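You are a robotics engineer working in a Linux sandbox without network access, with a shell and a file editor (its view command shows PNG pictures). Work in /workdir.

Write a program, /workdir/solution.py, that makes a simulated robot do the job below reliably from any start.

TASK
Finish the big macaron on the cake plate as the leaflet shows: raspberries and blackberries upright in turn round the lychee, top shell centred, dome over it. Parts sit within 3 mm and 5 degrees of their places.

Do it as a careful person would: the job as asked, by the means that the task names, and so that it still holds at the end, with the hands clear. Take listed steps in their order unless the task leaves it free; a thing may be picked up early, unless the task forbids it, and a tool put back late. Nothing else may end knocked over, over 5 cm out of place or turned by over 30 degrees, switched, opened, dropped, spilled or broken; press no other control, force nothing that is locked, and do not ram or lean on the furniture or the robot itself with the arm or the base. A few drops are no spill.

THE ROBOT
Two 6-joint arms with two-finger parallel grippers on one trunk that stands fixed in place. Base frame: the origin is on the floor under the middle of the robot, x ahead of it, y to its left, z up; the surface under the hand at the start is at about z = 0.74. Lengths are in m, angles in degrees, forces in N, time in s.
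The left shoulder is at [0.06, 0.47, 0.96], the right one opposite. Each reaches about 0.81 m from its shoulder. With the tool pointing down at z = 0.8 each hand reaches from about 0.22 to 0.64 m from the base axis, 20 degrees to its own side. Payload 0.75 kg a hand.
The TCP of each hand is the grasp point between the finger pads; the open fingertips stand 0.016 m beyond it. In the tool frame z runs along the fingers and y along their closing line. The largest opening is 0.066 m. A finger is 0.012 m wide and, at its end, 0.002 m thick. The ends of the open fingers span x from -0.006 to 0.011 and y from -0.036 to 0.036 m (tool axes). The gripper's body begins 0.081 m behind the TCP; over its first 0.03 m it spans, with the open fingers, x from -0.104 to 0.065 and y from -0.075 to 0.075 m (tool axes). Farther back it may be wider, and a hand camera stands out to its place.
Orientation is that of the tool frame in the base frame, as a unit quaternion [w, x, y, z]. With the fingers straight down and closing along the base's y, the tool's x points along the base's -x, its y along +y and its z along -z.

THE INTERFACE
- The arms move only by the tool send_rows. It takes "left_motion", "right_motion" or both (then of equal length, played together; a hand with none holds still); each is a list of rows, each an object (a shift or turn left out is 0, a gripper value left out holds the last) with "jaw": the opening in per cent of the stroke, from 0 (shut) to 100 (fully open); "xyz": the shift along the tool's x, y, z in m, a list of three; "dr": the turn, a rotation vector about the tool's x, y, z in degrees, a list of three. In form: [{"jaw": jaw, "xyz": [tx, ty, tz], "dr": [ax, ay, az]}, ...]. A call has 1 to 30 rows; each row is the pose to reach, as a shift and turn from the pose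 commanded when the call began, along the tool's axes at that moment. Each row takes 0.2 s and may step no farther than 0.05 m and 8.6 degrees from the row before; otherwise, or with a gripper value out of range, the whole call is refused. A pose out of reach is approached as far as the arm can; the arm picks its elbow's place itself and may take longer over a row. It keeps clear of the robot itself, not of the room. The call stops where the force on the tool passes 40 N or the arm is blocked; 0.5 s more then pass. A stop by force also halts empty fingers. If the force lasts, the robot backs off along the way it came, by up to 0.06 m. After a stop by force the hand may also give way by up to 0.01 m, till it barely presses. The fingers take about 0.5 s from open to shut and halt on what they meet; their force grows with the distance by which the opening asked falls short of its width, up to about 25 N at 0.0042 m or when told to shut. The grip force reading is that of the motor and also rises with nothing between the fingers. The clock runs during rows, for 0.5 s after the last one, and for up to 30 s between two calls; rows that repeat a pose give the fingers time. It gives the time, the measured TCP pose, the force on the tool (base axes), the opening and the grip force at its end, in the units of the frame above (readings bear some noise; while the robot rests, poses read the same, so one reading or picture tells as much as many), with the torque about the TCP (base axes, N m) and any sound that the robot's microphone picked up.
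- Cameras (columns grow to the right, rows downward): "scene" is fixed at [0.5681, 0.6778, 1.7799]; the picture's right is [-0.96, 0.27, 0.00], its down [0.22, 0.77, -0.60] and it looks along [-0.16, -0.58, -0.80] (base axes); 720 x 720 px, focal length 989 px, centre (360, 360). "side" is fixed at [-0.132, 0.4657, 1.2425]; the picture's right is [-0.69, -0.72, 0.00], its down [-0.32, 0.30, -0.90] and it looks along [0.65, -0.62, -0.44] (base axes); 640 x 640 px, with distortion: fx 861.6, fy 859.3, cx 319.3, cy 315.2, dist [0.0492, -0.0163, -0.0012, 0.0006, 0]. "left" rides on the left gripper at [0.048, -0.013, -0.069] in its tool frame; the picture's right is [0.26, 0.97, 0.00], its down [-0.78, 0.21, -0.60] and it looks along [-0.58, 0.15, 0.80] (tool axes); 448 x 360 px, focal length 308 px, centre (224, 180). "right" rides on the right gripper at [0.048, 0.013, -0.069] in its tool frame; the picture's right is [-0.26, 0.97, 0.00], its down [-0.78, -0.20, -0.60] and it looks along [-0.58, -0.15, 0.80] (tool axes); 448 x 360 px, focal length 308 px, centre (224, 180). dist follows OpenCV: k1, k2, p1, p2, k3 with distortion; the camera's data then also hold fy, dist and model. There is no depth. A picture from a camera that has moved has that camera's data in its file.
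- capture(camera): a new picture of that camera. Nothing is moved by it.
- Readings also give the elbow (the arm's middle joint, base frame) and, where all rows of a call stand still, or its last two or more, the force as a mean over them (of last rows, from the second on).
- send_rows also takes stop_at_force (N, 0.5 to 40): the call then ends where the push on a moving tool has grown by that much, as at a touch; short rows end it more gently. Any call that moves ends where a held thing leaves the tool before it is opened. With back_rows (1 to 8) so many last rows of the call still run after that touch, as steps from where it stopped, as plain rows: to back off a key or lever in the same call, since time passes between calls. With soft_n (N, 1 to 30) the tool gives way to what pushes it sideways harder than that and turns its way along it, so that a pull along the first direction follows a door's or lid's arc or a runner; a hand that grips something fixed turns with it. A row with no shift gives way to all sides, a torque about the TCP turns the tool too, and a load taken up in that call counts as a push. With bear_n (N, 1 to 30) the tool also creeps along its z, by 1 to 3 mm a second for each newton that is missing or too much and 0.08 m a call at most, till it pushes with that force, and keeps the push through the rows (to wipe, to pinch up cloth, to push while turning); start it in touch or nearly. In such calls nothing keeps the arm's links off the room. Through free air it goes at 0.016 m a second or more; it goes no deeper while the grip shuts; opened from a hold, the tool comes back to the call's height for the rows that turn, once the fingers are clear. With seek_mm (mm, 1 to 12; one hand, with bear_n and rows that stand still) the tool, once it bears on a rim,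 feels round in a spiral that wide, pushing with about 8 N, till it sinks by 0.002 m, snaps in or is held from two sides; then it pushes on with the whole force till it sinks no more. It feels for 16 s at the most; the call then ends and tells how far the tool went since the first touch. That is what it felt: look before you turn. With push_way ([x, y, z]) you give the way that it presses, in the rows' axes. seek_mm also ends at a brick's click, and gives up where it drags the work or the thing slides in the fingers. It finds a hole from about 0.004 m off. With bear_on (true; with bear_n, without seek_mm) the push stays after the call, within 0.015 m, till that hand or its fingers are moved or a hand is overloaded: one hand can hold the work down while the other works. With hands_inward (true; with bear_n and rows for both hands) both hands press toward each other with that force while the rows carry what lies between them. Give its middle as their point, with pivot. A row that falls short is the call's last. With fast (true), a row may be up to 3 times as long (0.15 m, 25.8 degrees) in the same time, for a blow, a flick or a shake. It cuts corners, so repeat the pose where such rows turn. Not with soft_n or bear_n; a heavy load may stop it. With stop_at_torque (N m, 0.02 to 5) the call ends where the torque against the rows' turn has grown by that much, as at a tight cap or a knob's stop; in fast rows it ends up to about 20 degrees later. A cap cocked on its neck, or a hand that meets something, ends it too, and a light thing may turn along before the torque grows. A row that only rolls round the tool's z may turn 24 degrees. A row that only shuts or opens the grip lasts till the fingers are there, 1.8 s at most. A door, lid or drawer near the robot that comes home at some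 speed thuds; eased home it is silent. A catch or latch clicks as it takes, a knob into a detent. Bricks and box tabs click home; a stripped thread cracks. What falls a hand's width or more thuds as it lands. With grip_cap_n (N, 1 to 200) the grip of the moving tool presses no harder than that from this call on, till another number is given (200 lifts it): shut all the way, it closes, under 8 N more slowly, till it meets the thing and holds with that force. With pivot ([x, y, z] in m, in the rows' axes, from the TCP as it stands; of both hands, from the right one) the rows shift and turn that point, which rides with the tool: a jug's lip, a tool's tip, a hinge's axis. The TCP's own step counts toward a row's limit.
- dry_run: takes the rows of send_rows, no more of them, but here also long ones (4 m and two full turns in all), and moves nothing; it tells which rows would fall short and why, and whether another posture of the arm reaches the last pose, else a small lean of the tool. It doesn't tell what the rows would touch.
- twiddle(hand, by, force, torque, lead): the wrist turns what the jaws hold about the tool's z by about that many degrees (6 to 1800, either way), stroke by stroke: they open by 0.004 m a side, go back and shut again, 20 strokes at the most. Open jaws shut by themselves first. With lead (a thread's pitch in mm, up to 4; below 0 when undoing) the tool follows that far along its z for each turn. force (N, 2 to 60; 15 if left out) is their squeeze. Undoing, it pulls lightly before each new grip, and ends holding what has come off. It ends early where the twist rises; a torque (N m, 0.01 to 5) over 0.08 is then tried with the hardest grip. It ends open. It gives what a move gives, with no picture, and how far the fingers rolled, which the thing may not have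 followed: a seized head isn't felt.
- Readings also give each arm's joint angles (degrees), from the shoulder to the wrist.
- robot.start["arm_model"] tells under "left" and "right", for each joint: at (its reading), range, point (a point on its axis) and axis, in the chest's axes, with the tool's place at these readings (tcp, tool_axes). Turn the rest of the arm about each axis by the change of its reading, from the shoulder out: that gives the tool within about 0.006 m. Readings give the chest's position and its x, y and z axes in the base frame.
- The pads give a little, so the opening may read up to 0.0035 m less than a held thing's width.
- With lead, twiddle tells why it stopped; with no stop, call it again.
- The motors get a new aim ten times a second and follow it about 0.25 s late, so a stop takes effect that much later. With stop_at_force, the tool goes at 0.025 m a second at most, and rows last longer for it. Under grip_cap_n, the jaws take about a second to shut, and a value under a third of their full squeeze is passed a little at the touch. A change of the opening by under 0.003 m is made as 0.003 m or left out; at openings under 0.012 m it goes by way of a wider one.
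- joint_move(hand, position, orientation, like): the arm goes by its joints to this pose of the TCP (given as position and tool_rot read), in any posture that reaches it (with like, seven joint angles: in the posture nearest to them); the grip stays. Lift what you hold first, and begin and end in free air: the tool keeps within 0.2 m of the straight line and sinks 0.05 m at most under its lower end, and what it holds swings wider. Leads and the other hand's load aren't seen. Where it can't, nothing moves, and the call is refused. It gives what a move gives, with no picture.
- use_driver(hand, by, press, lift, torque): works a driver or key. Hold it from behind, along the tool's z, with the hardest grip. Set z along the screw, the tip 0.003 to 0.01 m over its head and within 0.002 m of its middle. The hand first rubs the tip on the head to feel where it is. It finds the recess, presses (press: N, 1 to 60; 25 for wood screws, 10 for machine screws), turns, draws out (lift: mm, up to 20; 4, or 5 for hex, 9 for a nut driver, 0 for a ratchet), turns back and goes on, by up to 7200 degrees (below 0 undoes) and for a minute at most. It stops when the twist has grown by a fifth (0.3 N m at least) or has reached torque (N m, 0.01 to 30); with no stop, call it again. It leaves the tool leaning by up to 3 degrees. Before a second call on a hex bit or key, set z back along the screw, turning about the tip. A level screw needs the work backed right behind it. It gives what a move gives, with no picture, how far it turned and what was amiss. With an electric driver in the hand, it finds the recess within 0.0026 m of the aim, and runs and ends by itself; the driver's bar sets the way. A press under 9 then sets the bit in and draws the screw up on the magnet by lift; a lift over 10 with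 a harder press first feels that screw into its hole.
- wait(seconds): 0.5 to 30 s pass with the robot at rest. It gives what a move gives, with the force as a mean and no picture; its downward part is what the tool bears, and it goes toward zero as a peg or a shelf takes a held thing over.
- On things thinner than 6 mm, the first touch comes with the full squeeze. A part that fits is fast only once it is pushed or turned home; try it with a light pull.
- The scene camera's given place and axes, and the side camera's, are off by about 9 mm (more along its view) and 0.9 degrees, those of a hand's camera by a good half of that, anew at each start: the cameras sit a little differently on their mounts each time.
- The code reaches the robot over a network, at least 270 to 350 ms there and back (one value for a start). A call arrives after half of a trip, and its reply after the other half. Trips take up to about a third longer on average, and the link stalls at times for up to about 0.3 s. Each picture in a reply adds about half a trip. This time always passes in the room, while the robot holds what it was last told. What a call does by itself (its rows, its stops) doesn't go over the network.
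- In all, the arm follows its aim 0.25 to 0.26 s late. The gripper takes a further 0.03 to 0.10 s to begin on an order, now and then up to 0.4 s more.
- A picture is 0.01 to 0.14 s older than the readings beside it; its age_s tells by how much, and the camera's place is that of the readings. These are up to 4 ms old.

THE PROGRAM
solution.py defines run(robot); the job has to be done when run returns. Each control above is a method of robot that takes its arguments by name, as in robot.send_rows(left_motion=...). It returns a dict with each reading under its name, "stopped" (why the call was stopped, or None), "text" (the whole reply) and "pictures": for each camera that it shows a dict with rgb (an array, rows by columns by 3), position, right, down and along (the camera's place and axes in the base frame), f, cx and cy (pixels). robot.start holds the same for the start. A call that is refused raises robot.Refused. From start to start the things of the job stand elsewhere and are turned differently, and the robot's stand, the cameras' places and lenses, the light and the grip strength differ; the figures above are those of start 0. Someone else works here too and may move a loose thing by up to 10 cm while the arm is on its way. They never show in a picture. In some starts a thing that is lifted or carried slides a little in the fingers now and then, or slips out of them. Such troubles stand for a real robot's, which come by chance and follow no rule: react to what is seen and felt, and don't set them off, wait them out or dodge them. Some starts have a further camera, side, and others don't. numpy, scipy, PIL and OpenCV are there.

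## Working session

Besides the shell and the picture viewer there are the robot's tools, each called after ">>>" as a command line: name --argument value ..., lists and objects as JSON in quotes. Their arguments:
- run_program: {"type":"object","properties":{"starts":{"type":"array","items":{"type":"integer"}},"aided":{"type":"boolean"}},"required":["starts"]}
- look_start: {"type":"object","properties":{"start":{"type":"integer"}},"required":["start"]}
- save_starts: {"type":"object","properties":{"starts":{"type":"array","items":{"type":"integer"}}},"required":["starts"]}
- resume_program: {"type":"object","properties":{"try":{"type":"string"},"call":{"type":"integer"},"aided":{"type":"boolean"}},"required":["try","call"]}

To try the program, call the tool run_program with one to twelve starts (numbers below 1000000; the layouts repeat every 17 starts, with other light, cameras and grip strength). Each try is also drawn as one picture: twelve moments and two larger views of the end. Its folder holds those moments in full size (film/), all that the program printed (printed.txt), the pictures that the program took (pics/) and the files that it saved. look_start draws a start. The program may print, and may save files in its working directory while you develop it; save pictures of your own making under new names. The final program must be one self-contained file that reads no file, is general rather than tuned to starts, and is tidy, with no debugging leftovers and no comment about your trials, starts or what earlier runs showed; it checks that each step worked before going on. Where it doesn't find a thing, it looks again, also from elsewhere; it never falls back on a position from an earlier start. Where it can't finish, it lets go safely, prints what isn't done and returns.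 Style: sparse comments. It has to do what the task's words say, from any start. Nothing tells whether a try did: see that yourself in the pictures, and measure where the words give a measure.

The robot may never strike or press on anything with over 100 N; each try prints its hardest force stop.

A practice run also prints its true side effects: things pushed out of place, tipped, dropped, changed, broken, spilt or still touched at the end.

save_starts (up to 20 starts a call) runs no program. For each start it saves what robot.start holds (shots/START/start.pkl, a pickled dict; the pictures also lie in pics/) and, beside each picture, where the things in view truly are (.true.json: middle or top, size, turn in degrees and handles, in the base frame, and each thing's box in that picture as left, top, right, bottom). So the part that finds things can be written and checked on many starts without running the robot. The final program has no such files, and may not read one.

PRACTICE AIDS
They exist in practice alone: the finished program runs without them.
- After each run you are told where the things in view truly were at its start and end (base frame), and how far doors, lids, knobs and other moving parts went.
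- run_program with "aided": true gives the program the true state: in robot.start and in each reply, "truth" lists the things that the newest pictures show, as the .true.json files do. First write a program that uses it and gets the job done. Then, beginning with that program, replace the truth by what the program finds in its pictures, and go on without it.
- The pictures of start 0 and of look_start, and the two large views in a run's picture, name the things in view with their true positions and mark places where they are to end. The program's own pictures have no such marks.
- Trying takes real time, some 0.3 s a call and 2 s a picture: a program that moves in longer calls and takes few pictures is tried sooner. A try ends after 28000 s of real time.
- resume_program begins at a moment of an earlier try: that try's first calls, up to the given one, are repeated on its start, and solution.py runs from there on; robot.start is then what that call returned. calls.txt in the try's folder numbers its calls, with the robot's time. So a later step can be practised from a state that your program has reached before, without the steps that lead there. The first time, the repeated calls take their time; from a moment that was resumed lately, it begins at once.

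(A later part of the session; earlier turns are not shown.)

>>> run_program --starts '[224,221,300,301,302,303,304,305,306,307,308,309]'

```text
start 224: the program ran to its end; ended at 865 s after 341 calls; force stops 0; side effects: none; picture: runs/026_start224/film.png
truly, at the start (base frame, m): cake plate middle [0.246, -0.101, 0.757], turned 180.0 degrees; raspberry middle [0.385, 0.117, 0.754], turned -91.0 degrees; blackberry middle [0.434, 0.014, 0.754], turned -41.0 degrees; raspberry middle [0.384, 0.066, 0.754], turned 9.0 degrees; blackberry middle [0.487, 0.115, 0.754], turned 59.0 degrees; raspberry middle [0.383, 0.015, 0.754], turned 109.0 degrees; blackberry middle [0.486, 0.064, 0.754], turned 159.0 degrees; raspberry middle [0.436, 0.116, 0.754], turned -151.0 degrees; blackberry middle [0.485, 0.013, 0.754], turned -101.0 degrees; peeled lychee middle [0.435, 0.065, 0.753], turned -91.0 degrees; rose topped shell middle [0.436, -0.195, 0.757], turned 150.0 degrees; cake dome middle [0.404, -0.417, 0.798], turned -118.0 degrees; shell saucer middle [0.27, -0.295, 0.742], turned -90.0 degrees; leaflet middle [0.647, -0.176, 0.873], turned -89.0 degrees; fruit dish middle [0.435, 0.065, 0.745], turned -91.0 degrees
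truly, at the end (base frame, m): cake plate middle [0.246, -0.101, 0.757], turned 180.0 degrees; raspberry middle [0.269, -0.078, 0.78], turned -114.0 degrees; blackberry middle [0.277, -0.102, 0.78], turned -22.0 degrees; raspberry middle [0.223, -0.124, 0.78], turned 104.0 degrees; blackberry middle [0.247, -0.07, 0.78], turned 94.0 degrees; raspberry middle [0.268, -0.124, 0.78], turned 111.0 degrees; blackberry middle [0.245, -0.133, 0.78], turned 98.0 degrees; raspberry middle [0.223, -0.078, 0.78], turned 89.0 degrees; blackberry middle [0.213, -0.1, 0.78], turned 143.0 degrees; peeled lychee middle [0.245, -0.101, 0.779], turned -170.0 degrees; rose topped shell middle [0.245, -0.101, 0.807], turned 140.0 degrees; cake dome middle [0.246, -0.102, 0.808], turned -46.0 degrees; shell saucer middle [0.27, -0.295, 0.742], turned -90.0 degrees; green macaron box middle [0.275, -0.655, 0.762], turned -2.0 degrees; address label middle [0.455, -0.7, 0.815], turned -90.0 degrees; label feeder middle [0.481, -0.7, 0.777], turned -90.0 degrees
The macaron is finished and under its dome.
[299 775s] TROUBLE unseated 9
calls 341 pics 111 time 865.0

start 221: the program ran to its end; ended at 843 s after 335 calls; force stops 0; side effects: none; picture: runs/026_start221/film.png
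truly, at the start (base frame, m): cake plate middle [0.491, -0.088, 0.757], turned -110.0 degrees; raspberry middle [0.369, 0.203, 0.754], turned -97.0 degrees; blackberry middle [0.407, 0.096, 0.754], turned -47.0 degrees; raspberry middle [0.363, 0.153, 0.754], turned 3.0 degrees; blackberry middle [0.47, 0.19, 0.754], turned 53.0 degrees; raspberry middle [0.356, 0.102, 0.754], turned 103.0 degrees; blackberry middle [0.464, 0.14, 0.754], turned 153.0 degrees; raspberry middle [0.42, 0.197, 0.754], turned -157.0 degrees; blackberry middle [0.457, 0.089, 0.754], turned -107.0 degrees; peeled lychee middle [0.413, 0.146, 0.753], turned -97.0 degrees; rose topped shell middle [0.315, -0.266, 0.76], turned 172.0 degrees; cake dome middle [0.506, -0.333, 0.798], turned 84.0 degrees; fruit dish middle [0.413, 0.146, 0.745], turned -97.0 degrees; shell saucer middle [0.301, -0.237, 0.742], turned -91.0 degrees
truly, at the end (base frame, m): cake plate middle [0.491, -0.088, 0.757], turned -110.0 degrees; raspberry middle [0.505, -0.117, 0.78], turned -126.0 degrees; blackberry middle [0.521, -0.099, 0.78], turned -55.0 degrees; raspberry middle [0.521, -0.075, 0.78], turned 4.0 degrees; blackberry middle [0.48, -0.118, 0.78], turned -36.0 degrees; raspberry middle [0.463, -0.102, 0.78], turned 82.0 degrees; blackberry middle [0.504, -0.057, 0.78], turned 102.0 degrees; raspberry middle [0.476, -0.058, 0.78], turned 150.0 degrees; blackberry middle [0.461, -0.077, 0.78], turned -94.0 degrees; peeled lychee middle [0.491, -0.088, 0.779], turned -142.0 degrees; rose topped shell middle [0.491, -0.088, 0.807], turned 175.0 degrees; cake dome middle [0.492, -0.089, 0.808], turned 108.0 degrees; green macaron box middle [0.325, -0.605, 0.762], turned -2.0 degrees; address label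 middle [0.505, -0.65, 0.815], turned -90.0 degrees; shell saucer middle [0.301, -0.237, 0.742], turned -91.0 degrees; pink macaron box middle [0.325, -0.688, 0.762], turned 1.0 degrees
The macaron is finished and under its dome.

calls 335 pics 113 time 842.3

start 300: the program ran to its end; ended at 891 s after 365 calls; force stops 0; side effects: none; picture: runs/026_start300/film.png
truly, at the start (base frame, m): cake plate middle [0.418, -0.11, 0.757], turned -112.0 degrees; raspberry middle [0.378, 0.172, 0.754], turned -95.0 degrees; blackberry middle [0.42, 0.066, 0.754], turned -45.0 degrees; raspberry middle [0.373, 0.121, 0.754], turned 5.0 degrees; blackberry middle [0.48, 0.163, 0.754], turned 55.0 degrees; raspberry middle [0.369, 0.07, 0.754], turned 105.0 degrees; blackberry middle [0.475, 0.112, 0.754], turned 155.0 degrees; raspberry middle [0.429, 0.167, 0.754], turned -155.0 degrees; blackberry middle [0.47, 0.061, 0.754], turned -105.0 degrees; peeled lychee middle [0.424, 0.116, 0.753], turned -95.0 degrees; rose topped shell middle [0.374, -0.419, 0.759], turned 131.0 degrees; cake dome middle [0.568, -0.314, 0.798], turned -74.0 degrees; shell saucer middle [0.355, -0.338, 0.742], turned -73.0 degrees; fruit dish middle [0.424, 0.116, 0.745], turned -95.0 degrees
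truly, at the end (base frame, m): cake plate middle [0.418, -0.11, 0.757], turned -112.0 degrees; raspberry middle [0.431, -0.14, 0.78], turned -145.0 degrees; blackberry middle [0.447, -0.121, 0.78], turned -48.0 degrees; raspberry middle [0.448, -0.097, 0.78], turned -13.0 degrees; blackberry middle [0.406, -0.139, 0.78], turned -46.0 degrees; raspberry middle [0.406, -0.081, 0.78], turned 82.0 degrees; blackberry middle [0.431, -0.08, 0.78], turned 176.0 degrees; raspberry middle [0.389, -0.122, 0.78], turned -140.0 degrees; blackberry middle [0.388, -0.098, 0.78], turned -79.0 degrees; peeled lychee middle [0.417, -0.111, 0.779], turned -113.0 degrees; rose topped shell middle [0.417, -0.11, 0.807], turned 167.0 degrees; cake dome middle [0.419, -0.11, 0.808], turned -49.0 degrees; shell saucer middle [0.355, -0.338, 0.742], turned -73.0 degrees; green macaron box middle [0.375, -0.655, 0.762], turned -2.0 degrees; pink macaron box middle [0.375, -0.738, 0.762], turned 1.0 degrees; address label middle [0.555, -0.7, 0.815], turned -90.0 degrees
The macaron is finished and under its dome.
[70 202s] TROUBLE the raspberry isn't where it was
calls 365 pics 125 time 890.6

start 301: the program ran to its end; ended at 772 s after 320 calls; force stops 0; side effects: none; picture: runs/026_start301/film.png
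truly, at the start (base frame, m): cake plate middle [0.49, -0.023, 0.757], turned 89.0 degrees; raspberry middle [0.474, 0.262, 0.754], turned -85.0 degrees; blackberry middle [0.535, 0.165, 0.754], turned -35.0 degrees; raspberry middle [0.479, 0.211, 0.754], turned 15.0 degrees; blackberry middle [0.576, 0.271, 0.754], turned 65.0 degrees; raspberry middle [0.484, 0.16, 0.754], turned 115.0 degrees; blackberry middle [0.581, 0.22, 0.754], turned 165.0 degrees; raspberry middle [0.525, 0.266, 0.754], turned -145.0 degrees; blackberry middle [0.585, 0.169, 0.754], turned -95.0 degrees; peeled lychee middle [0.53, 0.216, 0.753], turned -85.0 degrees; rose topped shell middle [0.653, -0.058, 0.757], turned -178.0 degrees; cake dome middle [0.574, -0.253, 0.798], turned -7.0 degrees; shell saucer middle [0.42, -0.195, 0.742], turned -90.0 degrees; fruit dish middle [0.53, 0.216, 0.745], turned -85.0 degrees
truly, at the end (base frame, m): cake plate middle [0.49, -0.023, 0.757], turned 89.0 degrees; raspberry middle [0.514, -0.047, 0.78], turned -69.0 degrees; blackberry middle [0.49, 0.01, 0.78], turned -19.0 degrees; raspberry middle [0.468, -0.045, 0.78], turned 25.0 degrees; blackberry middle [0.49, -0.055, 0.78], turned 84.0 degrees; raspberry middle [0.468, 0.001, 0.78], turned 101.0 degrees; blackberry middle [0.458, -0.022, 0.78], turned 116.0 degrees; raspberry middle [0.514, 0.0, 0.78], turned -168.0 degrees; blackberry middle [0.521, -0.022, 0.78], turned -130.0 degrees; peeled lychee middle [0.49, -0.022, 0.779], turned -89.0 degrees; rose topped shell middle [0.489, -0.024, 0.807], turned 169.0 degrees; cake dome middle [0.491, -0.022, 0.808], turned 16.0 degrees; green macaron box middle [0.425, -0.555, 0.762], turned -2.0 degrees; pink macaron box middle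 [0.425, -0.638, 0.762], turned 1.0 degrees; address label middle [0.605, -0.6, 0.815], turned -90.0 degrees; shell saucer middle [0.42, -0.195, 0.742], turned -90.0 degrees
The macaron is finished and under its dome.

calls 320 pics 103 time 772.0

start 302: the program ran to its end; ended at 749 s after 308 calls; force stops 0; side effects: none; picture: runs/026_start302/film.png
truly, at the start (base frame, m): cake plate middle [0.45, -0.06, 0.757], turned -90.0 degrees; raspberry middle [0.444, 0.177, 0.754], turned -86.0 degrees; blackberry middle [0.501, 0.078, 0.754], turned -36.0 degrees; raspberry middle [0.447, 0.126, 0.754], turned 14.0 degrees; blackberry middle [0.546, 0.183, 0.754], turned 64.0 degrees; raspberry middle [0.45, 0.075, 0.754], turned 114.0 degrees; blackberry middle [0.549, 0.132, 0.754], turned 164.0 degrees; raspberry middle [0.495, 0.18, 0.754], turned -146.0 degrees; blackberry middle [0.552, 0.082, 0.754], turned -96.0 degrees; peeled lychee middle [0.498, 0.129, 0.753], turned -86.0 degrees; rose topped shell middle [0.405, -0.254, 0.76], turned -107.0 degrees; cake dome middle [0.638, -0.278, 0.798], turned -157.0 degrees; shell saucer middle [0.376, -0.248, 0.742], turned -93.0 degrees; fruit dish middle [0.498, 0.129, 0.745], turned -86.0 degrees
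truly, at the end (base frame, m): cake plate middle [0.45, -0.06, 0.757], turned -90.0 degrees; raspberry middle [0.472, -0.083, 0.78], turned -65.0 degrees; blackberry middle [0.452, -0.027, 0.78], turned -10.0 degrees; raspberry middle [0.428, -0.082, 0.78], turned 17.0 degrees; blackberry middle [0.418, -0.059, 0.78], turned 21.0 degrees; raspberry middle [0.428, -0.037, 0.78], turned 106.0 degrees; blackberry middle [0.45, -0.092, 0.78], turned 104.0 degrees; raspberry middle [0.473, -0.038, 0.78], turned -147.0 degrees; blackberry middle [0.483, -0.06, 0.78], turned -115.0 degrees; peeled lychee middle [0.45, -0.06, 0.779], turned -96.0 degrees; rose topped shell middle [0.45, -0.06, 0.807], turned -94.0 degrees; cake dome middle [0.45, -0.059, 0.808], turned -129.0 degrees; green macaron box middle [0.425, -0.605, 0.762], turned -2.0 degrees; shell saucer middle [0.376, -0.248, 0.742], turned -93.0 degrees; pink macaron box middle [0.425, -0.688, 0.762], turned 1.0 degrees; address label middle [0.605, -0.65, 0.815], turned -90.0 degrees
The macaron is finished and under its dome.

calls 308 pics 106 time 748.6

start 303: the program ran to its end; ended at 719 s after 303 calls; force stops 0; side effects: none; picture: runs/026_start303/film.png
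truly, at the start (base frame, m): cake plate middle [0.416, 0.042, 0.757], turned -29.0 degrees; raspberry middle [0.41, 0.322, 0.754], turned -97.0 degrees; blackberry middle [0.448, 0.214, 0.754], turned -47.0 degrees; raspberry middle [0.404, 0.271, 0.754], turned 3.0 degrees; blackberry middle [0.511, 0.309, 0.754], turned 53.0 degrees; raspberry middle [0.397, 0.221, 0.754], turned 103.0 degrees; blackberry middle [0.505, 0.258, 0.754], turned 153.0 degrees; raspberry middle [0.461, 0.315, 0.754], turned -157.0 degrees; blackberry middle [0.498, 0.208, 0.754], turned -107.0 degrees; peeled lychee middle [0.454, 0.265, 0.753], turned -97.0 degrees; rose topped shell middle [0.388, -0.235, 0.759], turned 178.0 degrees; cake dome middle [0.565, -0.26, 0.798], turned -1.0 degrees; shell saucer middle [0.393, -0.162, 0.742], turned -113.0 degrees; fruit dish middle [0.454, 0.265, 0.745], turned -97.0 degrees
truly, at the end (base frame, m): cake plate middle [0.416, 0.042, 0.757], turned -29.0 degrees; raspberry middle [0.444, 0.027, 0.78], turned -123.0 degrees; blackberry middle [0.425, 0.01, 0.78], turned -17.0 degrees; raspberry middle [0.401, 0.015, 0.78], turned -21.0 degrees; blackberry middle [0.406, 0.072, 0.78], turned 73.0 degrees; raspberry middle [0.431, 0.071, 0.78], turned 91.0 degrees; blackberry middle [0.446, 0.05, 0.78], turned 119.0 degrees; raspberry middle [0.388, 0.057, 0.78], turned 172.0 degrees; blackberry middle [0.384, 0.034, 0.78], turned -135.0 degrees; peeled lychee middle [0.418, 0.043, 0.779], turned -139.0 degrees; rose topped shell middle [0.416, 0.042, 0.807], turned -163.0 degrees; cake dome middle [0.415, 0.042, 0.808], turned 31.0 degrees; green macaron box middle [0.375, -0.505, 0.762], turned -2.0 degrees; pink macaron box middle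 [0.375, -0.588, 0.762], turned 1.0 degrees; address label middle [0.555, -0.55, 0.815], turned -90.0 degrees; fruit dish middle [0.454, 0.265, 0.745], turned -97.0 degrees
The macaron is finished and under its dome.
[262 618s] TROUBLE unseated 9
calls 303 pics 104 time 718.8

start 304: the program ran to its end; ended at 825 s after 336 calls; force stops 0; side effects: none; picture: runs/026_start304/film.png
truly, at the start (base frame, m): cake plate middle [0.549, -0.144, 0.757], turned 156.0 degrees; raspberry middle [0.376, 0.163, 0.754], turned -104.0 degrees; blackberry middle [0.4, 0.052, 0.754], turned -54.0 degrees; raspberry middle [0.363, 0.114, 0.754], turned -4.0 degrees; blackberry middle [0.475, 0.138, 0.754], turned 46.0 degrees; raspberry middle [0.351, 0.064, 0.754], turned 96.0 degrees; blackberry middle [0.462, 0.089, 0.754], turned 146.0 degrees; raspberry middle [0.425, 0.151, 0.754], turned -164.0 degrees; blackberry middle [0.45, 0.039, 0.754], turned -114.0 degrees; peeled lychee middle [0.413, 0.101, 0.753], turned -104.0 degrees; rose topped shell middle [0.37, -0.437, 0.757], turned -154.0 degrees; cake dome middle [0.544, -0.363, 0.798], turned 112.0 degrees; shell saucer middle [0.37, -0.295, 0.742], turned -90.0 degrees; fruit dish middle [0.413, 0.101, 0.745], turned -104.0 degrees
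truly, at the end (base frame, m): cake plate middle [0.549, -0.144, 0.757], turned 156.0 degrees; raspberry middle [0.579, -0.132, 0.78], turned -143.0 degrees; blackberry middle [0.52, -0.131, 0.78], turned -62.0 degrees; raspberry middle [0.538, -0.115, 0.78], turned -31.0 degrees; blackberry middle [0.536, -0.173, 0.78], turned -50.0 degrees; raspberry middle [0.561, -0.174, 0.78], turned 65.0 degrees; blackberry middle [0.562, -0.114, 0.78], turned 93.0 degrees; raspberry middle [0.519, -0.157, 0.78], turned 155.0 degrees; blackberry middle [0.578, -0.157, 0.78], turned -123.0 degrees; peeled lychee middle [0.548, -0.144, 0.779], turned -141.0 degrees; rose topped shell middle [0.55, -0.144, 0.807], turned -128.0 degrees; cake dome middle [0.549, -0.144, 0.808], turned 133.0 degrees; shell saucer middle [0.37, -0.295, 0.742], turned -90.0 degrees; green macaron box middle [0.375, -0.655, 0.762], turned -2.0 degrees; pink macaron box middle [0.375, -0.738, 0.762], turned 1.0 degrees; address label middle [0.555, -0.7, 0.815], turned -90.0 degrees
The macaron is finished and under its dome.

calls 336 pics 114 time 824.9

start 305: the program ran to its end; ended at 860 s after 350 calls; force stops 0; side effects: none; picture: runs/026_start305/film.png
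truly, at the start (base frame, m): cake plate middle [0.496, -0.071, 0.757], turned 105.0 degrees; raspberry middle [0.347, 0.19, 0.754], turned -78.0 degrees; blackberry middle [0.417, 0.1, 0.754], turned -28.0 degrees; raspberry middle [0.357, 0.14, 0.754], turned 22.0 degrees; blackberry middle [0.447, 0.21, 0.754], turned 72.0 degrees; raspberry middle [0.367, 0.09, 0.754], turned 122.0 degrees; blackberry middle [0.457, 0.16, 0.754], turned 172.0 degrees; raspberry middle [0.397, 0.2, 0.754], turned -138.0 degrees; blackberry middle [0.467, 0.11, 0.754], turned -88.0 degrees; peeled lychee middle [0.407, 0.15, 0.753], turned -78.0 degrees; rose topped shell middle [0.278, -0.093, 0.76], turned -2.0 degrees; cake dome middle [0.409, -0.331, 0.798], turned -175.0 degrees; fruit dish middle [0.407, 0.15, 0.745], turned -78.0 degrees; shell saucer middle [0.319, -0.152, 0.742], turned -93.0 degrees
truly, at the end (base frame, m): cake plate middle [0.496, -0.071, 0.757], turned 105.0 degrees; raspberry middle [0.523, -0.086, 0.78], turned -107.0 degrees; blackberry middle [0.488, -0.04, 0.78], turned -53.0 degrees; raspberry middle [0.512, -0.043, 0.78], turned 1.0 degrees; blackberry middle [0.527, -0.063, 0.78], turned 76.0 degrees; raspberry middle [0.48, -0.098, 0.78], turned 102.0 degrees; blackberry middle [0.505, -0.101, 0.78], turned 125.0 degrees; raspberry middle [0.469, -0.053, 0.78], turned 167.0 degrees; blackberry middle [0.465, -0.079, 0.78], turned -138.0 degrees; peeled lychee middle [0.497, -0.07, 0.779], turned -124.0 degrees; rose topped shell middle [0.496, -0.072, 0.807], turned -20.0 degrees; cake dome middle [0.496, -0.071, 0.808], turned -155.0 degrees; green macaron box middle [0.325, -0.555, 0.762], turned -2.0 degrees; address label middle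 [0.505, -0.6, 0.815], turned -90.0 degrees; pink macaron box middle [0.325, -0.638, 0.762], turned 1.0 degrees; label feeder middle [0.531, -0.6, 0.777], turned -90.0 degrees
The macaron is finished and under its dome.

calls 350 pics 119 time 859.8

start 306: the program ran to its end; ended at 837 s after 341 calls; force stops 0; side effects: none; picture: runs/026_start306/film.png
truly, at the start (base frame, m): cake plate middle [0.491, -0.088, 0.757], turned -110.0 degrees; raspberry middle [0.369, 0.203, 0.754], turned -97.0 degrees; blackberry middle [0.407, 0.096, 0.754], turned -47.0 degrees; raspberry middle [0.363, 0.153, 0.754], turned 3.0 degrees; blackberry middle [0.47, 0.19, 0.754], turned 53.0 degrees; raspberry middle [0.356, 0.102, 0.754], turned 103.0 degrees; blackberry middle [0.464, 0.14, 0.754], turned 153.0 degrees; raspberry middle [0.42, 0.197, 0.754], turned -157.0 degrees; blackberry middle [0.457, 0.089, 0.754], turned -107.0 degrees; peeled lychee middle [0.413, 0.146, 0.753], turned -97.0 degrees; rose topped shell middle [0.315, -0.266, 0.76], turned 172.0 degrees; cake dome middle [0.506, -0.333, 0.798], turned 84.0 degrees; shell saucer middle [0.301, -0.237, 0.742], turned -91.0 degrees; fruit dish middle [0.413, 0.146, 0.745], turned -97.0 degrees; leaflet middle [0.724, -0.082, 0.873], turned -93.0 degrees
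truly, at the end (base frame, m): cake plate middle [0.491, -0.088, 0.757], turned -110.0 degrees; raspberry middle [0.462, -0.102, 0.78], turned -128.0 degrees; blackberry middle [0.461, -0.076, 0.78], turned -43.0 degrees; raspberry middle [0.519, -0.075, 0.78], turned -45.0 degrees; blackberry middle [0.479, -0.117, 0.78], turned -35.0 degrees; raspberry middle [0.506, -0.116, 0.78], turned 79.0 degrees; blackberry middle [0.502, -0.057, 0.78], turned -165.0 degrees; raspberry middle [0.477, -0.058, 0.78], turned -135.0 degrees; blackberry middle [0.521, -0.099, 0.78], turned -107.0 degrees; peeled lychee middle [0.489, -0.089, 0.779], turned -148.0 degrees; rose topped shell middle [0.491, -0.089, 0.807], turned 175.0 degrees; cake dome middle [0.492, -0.089, 0.808], turned 108.0 degrees; green macaron box middle [0.325, -0.605, 0.762], turned -2.0 degrees; address label middle [0.505, -0.65, 0.815], turned -90.0 degrees; shell saucer middle [0.301, -0.237, 0.742], turned -91.0 degrees; pink macaron box middle [0.325, -0.688, 0.762], turned 1.0 degrees
The macaron is finished and under its dome.

calls 341 pics 115 time 836.5

start 307: the program ran to its end; ended at 723 s after 287 calls; force stops 0; side effects: none; picture: runs/026_start307/film.png
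truly, at the start (base frame, m): cake plate middle [0.452, -0.041, 0.757], turned -90.0 degrees; raspberry middle [0.401, 0.207, 0.754], turned -89.0 degrees; blackberry middle [0.454, 0.106, 0.754], turned -39.0 degrees; raspberry middle [0.402, 0.156, 0.754], turned 11.0 degrees; blackberry middle [0.503, 0.209, 0.754], turned 61.0 degrees; raspberry middle [0.403, 0.105, 0.754], turned 111.0 degrees; blackberry middle [0.504, 0.158, 0.754], turned 161.0 degrees; raspberry middle [0.452, 0.208, 0.754], turned -149.0 degrees; blackberry middle [0.505, 0.107, 0.754], turned -99.0 degrees; peeled lychee middle [0.453, 0.157, 0.753], turned -89.0 degrees; rose topped shell middle [0.287, -0.062, 0.757], turned -119.0 degrees; cake dome middle [0.534, -0.301, 0.798], turned 50.0 degrees; fruit dish middle [0.453, 0.157, 0.745], turned -89.0 degrees; shell saucer middle [0.32, -0.245, 0.742], turned -90.0 degrees
truly, at the end (base frame, m): cake plate middle [0.453, -0.041, 0.757], turned -90.0 degrees; raspberry middle [0.474, -0.063, 0.78], turned -63.0 degrees; blackberry middle [0.453, -0.073, 0.78], turned -92.0 degrees; raspberry middle [0.429, -0.064, 0.78], turned 16.0 degrees; blackberry middle [0.453, -0.009, 0.78], turned 71.0 degrees; raspberry middle [0.429, -0.019, 0.78], turned 111.0 degrees; blackberry middle [0.42, -0.042, 0.78], turned 117.0 degrees; raspberry middle [0.474, -0.019, 0.78], turned -153.0 degrees; blackberry middle [0.484, -0.041, 0.78], turned -117.0 degrees; peeled lychee middle [0.453, -0.042, 0.779], turned -90.0 degrees; rose topped shell middle [0.452, -0.042, 0.807], turned -132.0 degrees; cake dome middle [0.454, -0.041, 0.808], turned 77.0 degrees; green macaron box middle [0.325, -0.605, 0.762], turned -2.0 degrees; address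 label middle [0.505, -0.65, 0.815], turned -90.0 degrees; shell saucer middle [0.32, -0.245, 0.742], turned -90.0 degrees; pink macaron box middle [0.325, -0.688, 0.762], turned 1.0 degrees
The macaron is finished and under its dome.

calls 287 pics 96 time 722.6

start 308: the program ran to its end; ended at 773 s after 318 calls; force stops 0; side effects: none; picture: runs/026_start308/film.png
truly, at the start (base frame, m): cake plate middle [0.406, -0.114, 0.757], turned 44.0 degrees; raspberry middle [0.429, 0.171, 0.754], turned -93.0 degrees; blackberry middle [0.475, 0.066, 0.754], turned -43.0 degrees; raspberry middle [0.427, 0.12, 0.754], turned 7.0 degrees; blackberry middle [0.531, 0.165, 0.754], turned 57.0 degrees; raspberry middle [0.424, 0.069, 0.754], turned 107.0 degrees; blackberry middle [0.529, 0.114, 0.754], turned 157.0 degrees; raspberry middle [0.48, 0.168, 0.754], turned -153.0 degrees; blackberry middle [0.526, 0.063, 0.754], turned -103.0 degrees; peeled lychee middle [0.478, 0.117, 0.753], turned -93.0 degrees; rose topped shell middle [0.436, -0.397, 0.759], turned 104.0 degrees; cake dome middle [0.691, -0.363, 0.798], turned -52.0 degrees; fruit dish middle [0.478, 0.117, 0.745], turned -93.0 degrees; shell saucer middle [0.461, -0.325, 0.742], turned -103.0 degrees
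truly, at the end (base frame, m): cake plate middle [0.406, -0.114, 0.757], turned 44.0 degrees; raspberry middle [0.383, -0.136, 0.78], turned -152.0 degrees; blackberry middle [0.438, -0.115, 0.78], turned -22.0 degrees; raspberry middle [0.429, -0.137, 0.78], turned 21.0 degrees; blackberry middle [0.406, -0.146, 0.78], turned -1.0 degrees; raspberry middle [0.429, -0.092, 0.78], turned 96.0 degrees; blackberry middle [0.407, -0.083, 0.78], turned 178.0 degrees; raspberry middle [0.383, -0.09, 0.78], turned -177.0 degrees; blackberry middle [0.373, -0.114, 0.78], turned -143.0 degrees; peeled lychee middle [0.405, -0.115, 0.779], turned -124.0 degrees; rose topped shell middle [0.406, -0.114, 0.807], turned 139.0 degrees; cake dome middle [0.407, -0.114, 0.808], turned -16.0 degrees; shell saucer middle [0.461, -0.325, 0.742], turned -103.0 degrees; green macaron box middle [0.375, -0.655, 0.762], turned -2.0 degrees; pink macaron box middle [0.375, -0.738, 0.762], turned 1.0 degrees; address label middle [0.555, -0.7, 0.815], turned -90.0 degrees
The macaron is finished and under its dome.

calls 318 pics 103 time 772.7

start 309: the program ran to its end; ended at 759 s after 296 calls; force stops 0; side effects: none; picture: runs/026_start309/film.png
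truly, at the start (base frame, m): cake plate middle [0.246, -0.101, 0.757], turned 180.0 degrees; raspberry middle [0.385, 0.117, 0.754], turned -91.0 degrees; blackberry middle [0.434, 0.014, 0.754], turned -41.0 degrees; raspberry middle [0.384, 0.066, 0.754], turned 9.0 degrees; blackberry middle [0.487, 0.115, 0.754], turned 59.0 degrees; raspberry middle [0.383, 0.015, 0.754], turned 109.0 degrees; blackberry middle [0.486, 0.064, 0.754], turned 159.0 degrees; raspberry middle [0.436, 0.116, 0.754], turned -151.0 degrees; blackberry middle [0.485, 0.013, 0.754], turned -101.0 degrees; peeled lychee middle [0.435, 0.065, 0.753], turned -91.0 degrees; rose topped shell middle [0.436, -0.195, 0.757], turned 150.0 degrees; cake dome middle [0.404, -0.417, 0.798], turned -118.0 degrees; shell saucer middle [0.27, -0.295, 0.742], turned -90.0 degrees; fruit dish middle [0.435, 0.065, 0.745], turned -91.0 degrees; leaflet middle [0.647, -0.176, 0.873], turned -89.0 degrees
truly, at the end (base frame, m): cake plate middle [0.246, -0.101, 0.757], turned 180.0 degrees; raspberry middle [0.224, -0.125, 0.78], turned -15.0 degrees; blackberry middle [0.278, -0.101, 0.78], turned -14.0 degrees; raspberry middle [0.268, -0.124, 0.78], turned 9.0 degrees; blackberry middle [0.246, -0.069, 0.78], turned 94.0 degrees; raspberry middle [0.269, -0.079, 0.78], turned 114.0 degrees; blackberry middle [0.245, -0.134, 0.78], turned 93.0 degrees; raspberry middle [0.223, -0.079, 0.78], turned 102.0 degrees; blackberry middle [0.214, -0.102, 0.78], turned 159.0 degrees; peeled lychee middle [0.245, -0.102, 0.779], turned -170.0 degrees; rose topped shell middle [0.245, -0.102, 0.807], turned 177.0 degrees; cake dome middle [0.245, -0.101, 0.808], turned -64.0 degrees; shell saucer middle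 [0.27, -0.295, 0.742], turned -90.0 degrees; green macaron box middle [0.275, -0.655, 0.762], turned -2.0 degrees; address label middle [0.455, -0.7, 0.815], turned -90.0 degrees; label feeder middle [0.481, -0.7, 0.777], turned -90.0 degrees
The macaron is finished and under its dome.

calls 296 pics 101 time 758.7
```

```bash
cd /workdir; grep -B22 -A3 "TROUBLE" runs/026_start224/dbg.txt | cut -c1-170; echo; grep -B18 -A3 "TROUBLE" runs/026_start303/dbg.txt | cut -c1-170; echo;  grep -B8 -A8 "TROUBLE" runs/026_start300/dbg.txt | cut -c1-330
```

```text
[275 722s]  scan [ 0.25 -0.25  0.  ] 1 0.5887691
[275 722s]   sits 8 lychee 0.4887 0
[275 722s] TRUTH 
[275 722s] plan 0.2534 right top shell [ 0.4384 -0.1946  0.7456] 0 pick [ 0.127 36.058  0.     0.018] put [ 0.127 62.474  0.     0.012] seat 9 [ 0.252  -0.1019  0.7937]
[278 734s]  outline top shell [ 2.9561  0.9115 -1.8071] -1.807 0.7589 0.8353 1
[280 737s]  outline top shell [ 0.2356 -0.1796  0.0269] 0.02721 0.7054 0.7848 1
[284 744s]  outline top shell [ 1.1815 -0.1324 -1.1588] -1.151 0.5804 0.8769 1
[284 744s]  closed 0.0244 [-0.8781  1.1141  1.4823] 2.505
[287 750s]  in hand [ 0.1422  0.1353 -0.8126] 0.5982 0.8358 0.0244
[287 750s]  plate [-1.5855  0.6992 -0.7753] 0.0243 0.2875 0.7391
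[289 754s]  in hand [ 0.0586  0.0489 -0.0281] 0.6071 0.8529 0.0244
[289 754s]  plate [-1.0186 -1.4257 -0.3298] 0.01823 0.1562 1
[291 758s]  down [-0.1895 -0.337   3.3662] 3 
[295 769s]  plate [2.3821 0.789  0.7545] -0.8033 0.5125 0.9878
[295 769s]  outline top shell [-1.9839 -1.454   0.0399] 0.04119 1 0.8125 1
[295 769s]   sits 9 top shell 2.818 1.03
[297 772s]  plate [-0.4484 -0.1358  0.1482] -0.05342 0.5125 0.9024
[297 772s]  outline top shell [-0.0888 -0.0833 -0.3481] -0.3479 1 0.875 1
[297 772s]   sits 9 top shell 2.94 0.4173
[299 775s]  plate [-0.309  -0.3201 -0.0093] 0.6345 0.5125 0.9512
[299 775s]  outline top shell [-0.0181  0.3687 -0.2593] -0.2582 1 0.8661 1
[299 775s]   sits 9 top shell 2.732 0.9381
[299 775s] TROUBLE unseated 9
[299 775s]  outline top shell [-0.0003 -0.0004 -0.0015] -0.0004608 1 0.8661 1
[299 775s] TRUTH 
[299 775s] plan 0.4289 right top shell [ 0.2487 -0.1039  0.7929] 1 pick [ 0.236 80.751  0.     0.018] put [ 0.193 44.569  0.     0.012] seat 9 [ 0.251  -0.1023  0.7935]

[237 561s]  outline top shell [ 0.5513 -0.5405  0.3394] 0.357 0.7768 0.9195 1
[239 564s]  outline top shell [ 0.0364  0.4129 -0.1133] -0.09644 0.7143 0.875 1
[242 569s]  outline top shell [ 1.0958 -0.1675 -0.6729] -0.6601 0.5714 0.7812 1
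[242 569s]  closed 0.0244 [1.6267 1.3991 1.4828] 3.238
[245 578s]  in hand [ 0.0621  0.3274 -0.4951] 0.5893 0.8333 0.0242
[245 578s]  plate [-2.793   0.8044  2.558 ] -0.001642 0.3 0.8958
[247 581s]  in hand [ 0.1791  0.1023 -0.0663] 0.5714 0.7344 0.0242
[247 581s]  plate [ 0.7887  0.3321 -0.7781] -0.00219 0.1062 1
[252 591s]  down [-0.6268 -0.3172  1.3516] 3 
[258 610s]  plate [ 1.568  -0.8416 -1.1018] -0.4301 0.5437 1
[258 610s]  outline top shell [-0.3826 -1.8269 -0.7409] -0.7394 1 0.8839 1
[258 610s]   sits 9 top shell 2.367 1.127
[260 613s]  plate [-0.5344  0.261  -0.3906] -0.3256 0.3563 0.9649
[260 613s]  outline top shell [ 0.1263 -0.013   0.6168] 0.6185 0.9464 0.8019 1
[260 613s]   sits 9 top shell 2.327 1.198
[262 618s]  plate [ 2.2687 -1.4184  0.2029] 0.2936 0.4062 1
[262 618s]  outline top shell [-0.4522  0.3348  0.0104] 0.01088 0.9375 0.8 1
[262 618s]   sits 9 top shell 2.256 0.612
[262 618s] TROUBLE unseated 9
[262 618s]  outline top shell [-0.0006 -0.0043  0.0074] 0.007885 0.9375 0.8 1
[262 618s] TRUTH 
[262 618s] plan 0.4462 left top shell [0.4189 0.0363 0.7894] 1 pick [  0.175 -50.389   6.      0.018] put [  0.146 -50.166   6.      0.012] seat 9 [0.4202 0.0381 0.7895]

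[62 163s] map [('top ', [370, -416, 743]), ('dome', [561, -311, 740]), ('rasp', [371, 177, 744]), ('rasp', [366, 126, 744]), ('rasp', [362, 76, 744]), ('rasp', [421, 173, 744]), ('blac', [472, 166, 744]), ('blac', [412, 71, 744]), ('blac', [467, 118, 744]), ('blac', [463, 67, 744]), ('lych', [417, 122, 744]), ('cake', [412, -107
[65 176s] leaflet 0.39571762 (array([ 0.7153, -0.0693,  0.74  ]), -3.0000000000000004)
[65 176s] map [('top ', [370, -416, 743]), ('dome', [561, -311, 740]), ('rasp', [371, 175, 744]), ('rasp', [367, 125, 744]), ('rasp', [422, 171, 744]), ('rasp', [362, 76, 744]), ('blac', [413, 69, 744]), ('blac', [472, 166, 744]), ('blac', [468, 116, 744]), ('blac', [464, 65, 744]), ('lych', [417, 120, 744]), ('cake', [412, -107
[68 194s]  plate [ 0.0396  0.1925 -0.0442] -21.16 0.9454 0.9696
[68 194s] TRUTH 
[68 194s] plan 1.699 right raspberry [0.3619 0.0758 0.744 ] 0 pick [ 1.069 61.031 12.     0.018] put [ 0.132 47.318 12.     0.007] seat 5 [ 0.3826 -0.1199  0.77  ]
[70 202s]  outline raspberry None 0 1 0 None
[70 202s]  pattern raspberry [ 0.  0. 10.] 0 0 0 0
[70 202s] TROUBLE the raspberry isn't where it was
[89 246s] leaflet 0.39516926 (array([ 0.7153, -0.0693,  0.74  ]), -3.0000000000000004)
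[89 246s] map [('top ', [370, -416, 743]), ('dome', [562, -311, 740]), ('rasp', [370, 176, 744]), ('rasp', [366, 126, 744]), ('rasp', [420, 172, 744]), ('rasp', [388, 90, 744]), ('blac', [471, 166, 744]), ('blac', [412, 71, 744]), ('blac', [467, 117, 744]), ('blac', [463, 67, 744]), ('lych', [417, 121, 744]), ('cake', [412, -107
[92 259s] leaflet 0.39516926 (array([ 0.7153, -0.0693,  0.74  ]), -3.0000000000000004)
[92 259s] map [('top ', [370, -416, 743]), ('dome', [562, -311, 740]), ('rasp', [371, 175, 744]), ('rasp', [367, 125, 744]), ('rasp', [422, 171, 744]), ('rasp', [389, 89, 744]), ('blac', [413, 70, 744]), ('blac', [472, 167, 744]), ('blac', [468, 116, 744]), ('blac', [464, 65, 744]), ('lych', [418, 120, 744]), ('cake', [412, -107
[95 276s]  plate [-0.146   0.157  -0.3974] 0.01004 0.9483 0.9697
[95 276s] TRUTH 
[95 276s] plan 3.059 left raspberry [0.389  0.0887 0.744 ] 0 pick [  0.825 -37.198  17.      0.018] put [  1.234 -58.231  17.      0.007] seat 3 [ 0.3991 -0.0778  0.7696]
[98 292s]  outline raspberry [-0.3245 -0.0219  0.3742] 0.9268 1 0.9375 0.9907
```

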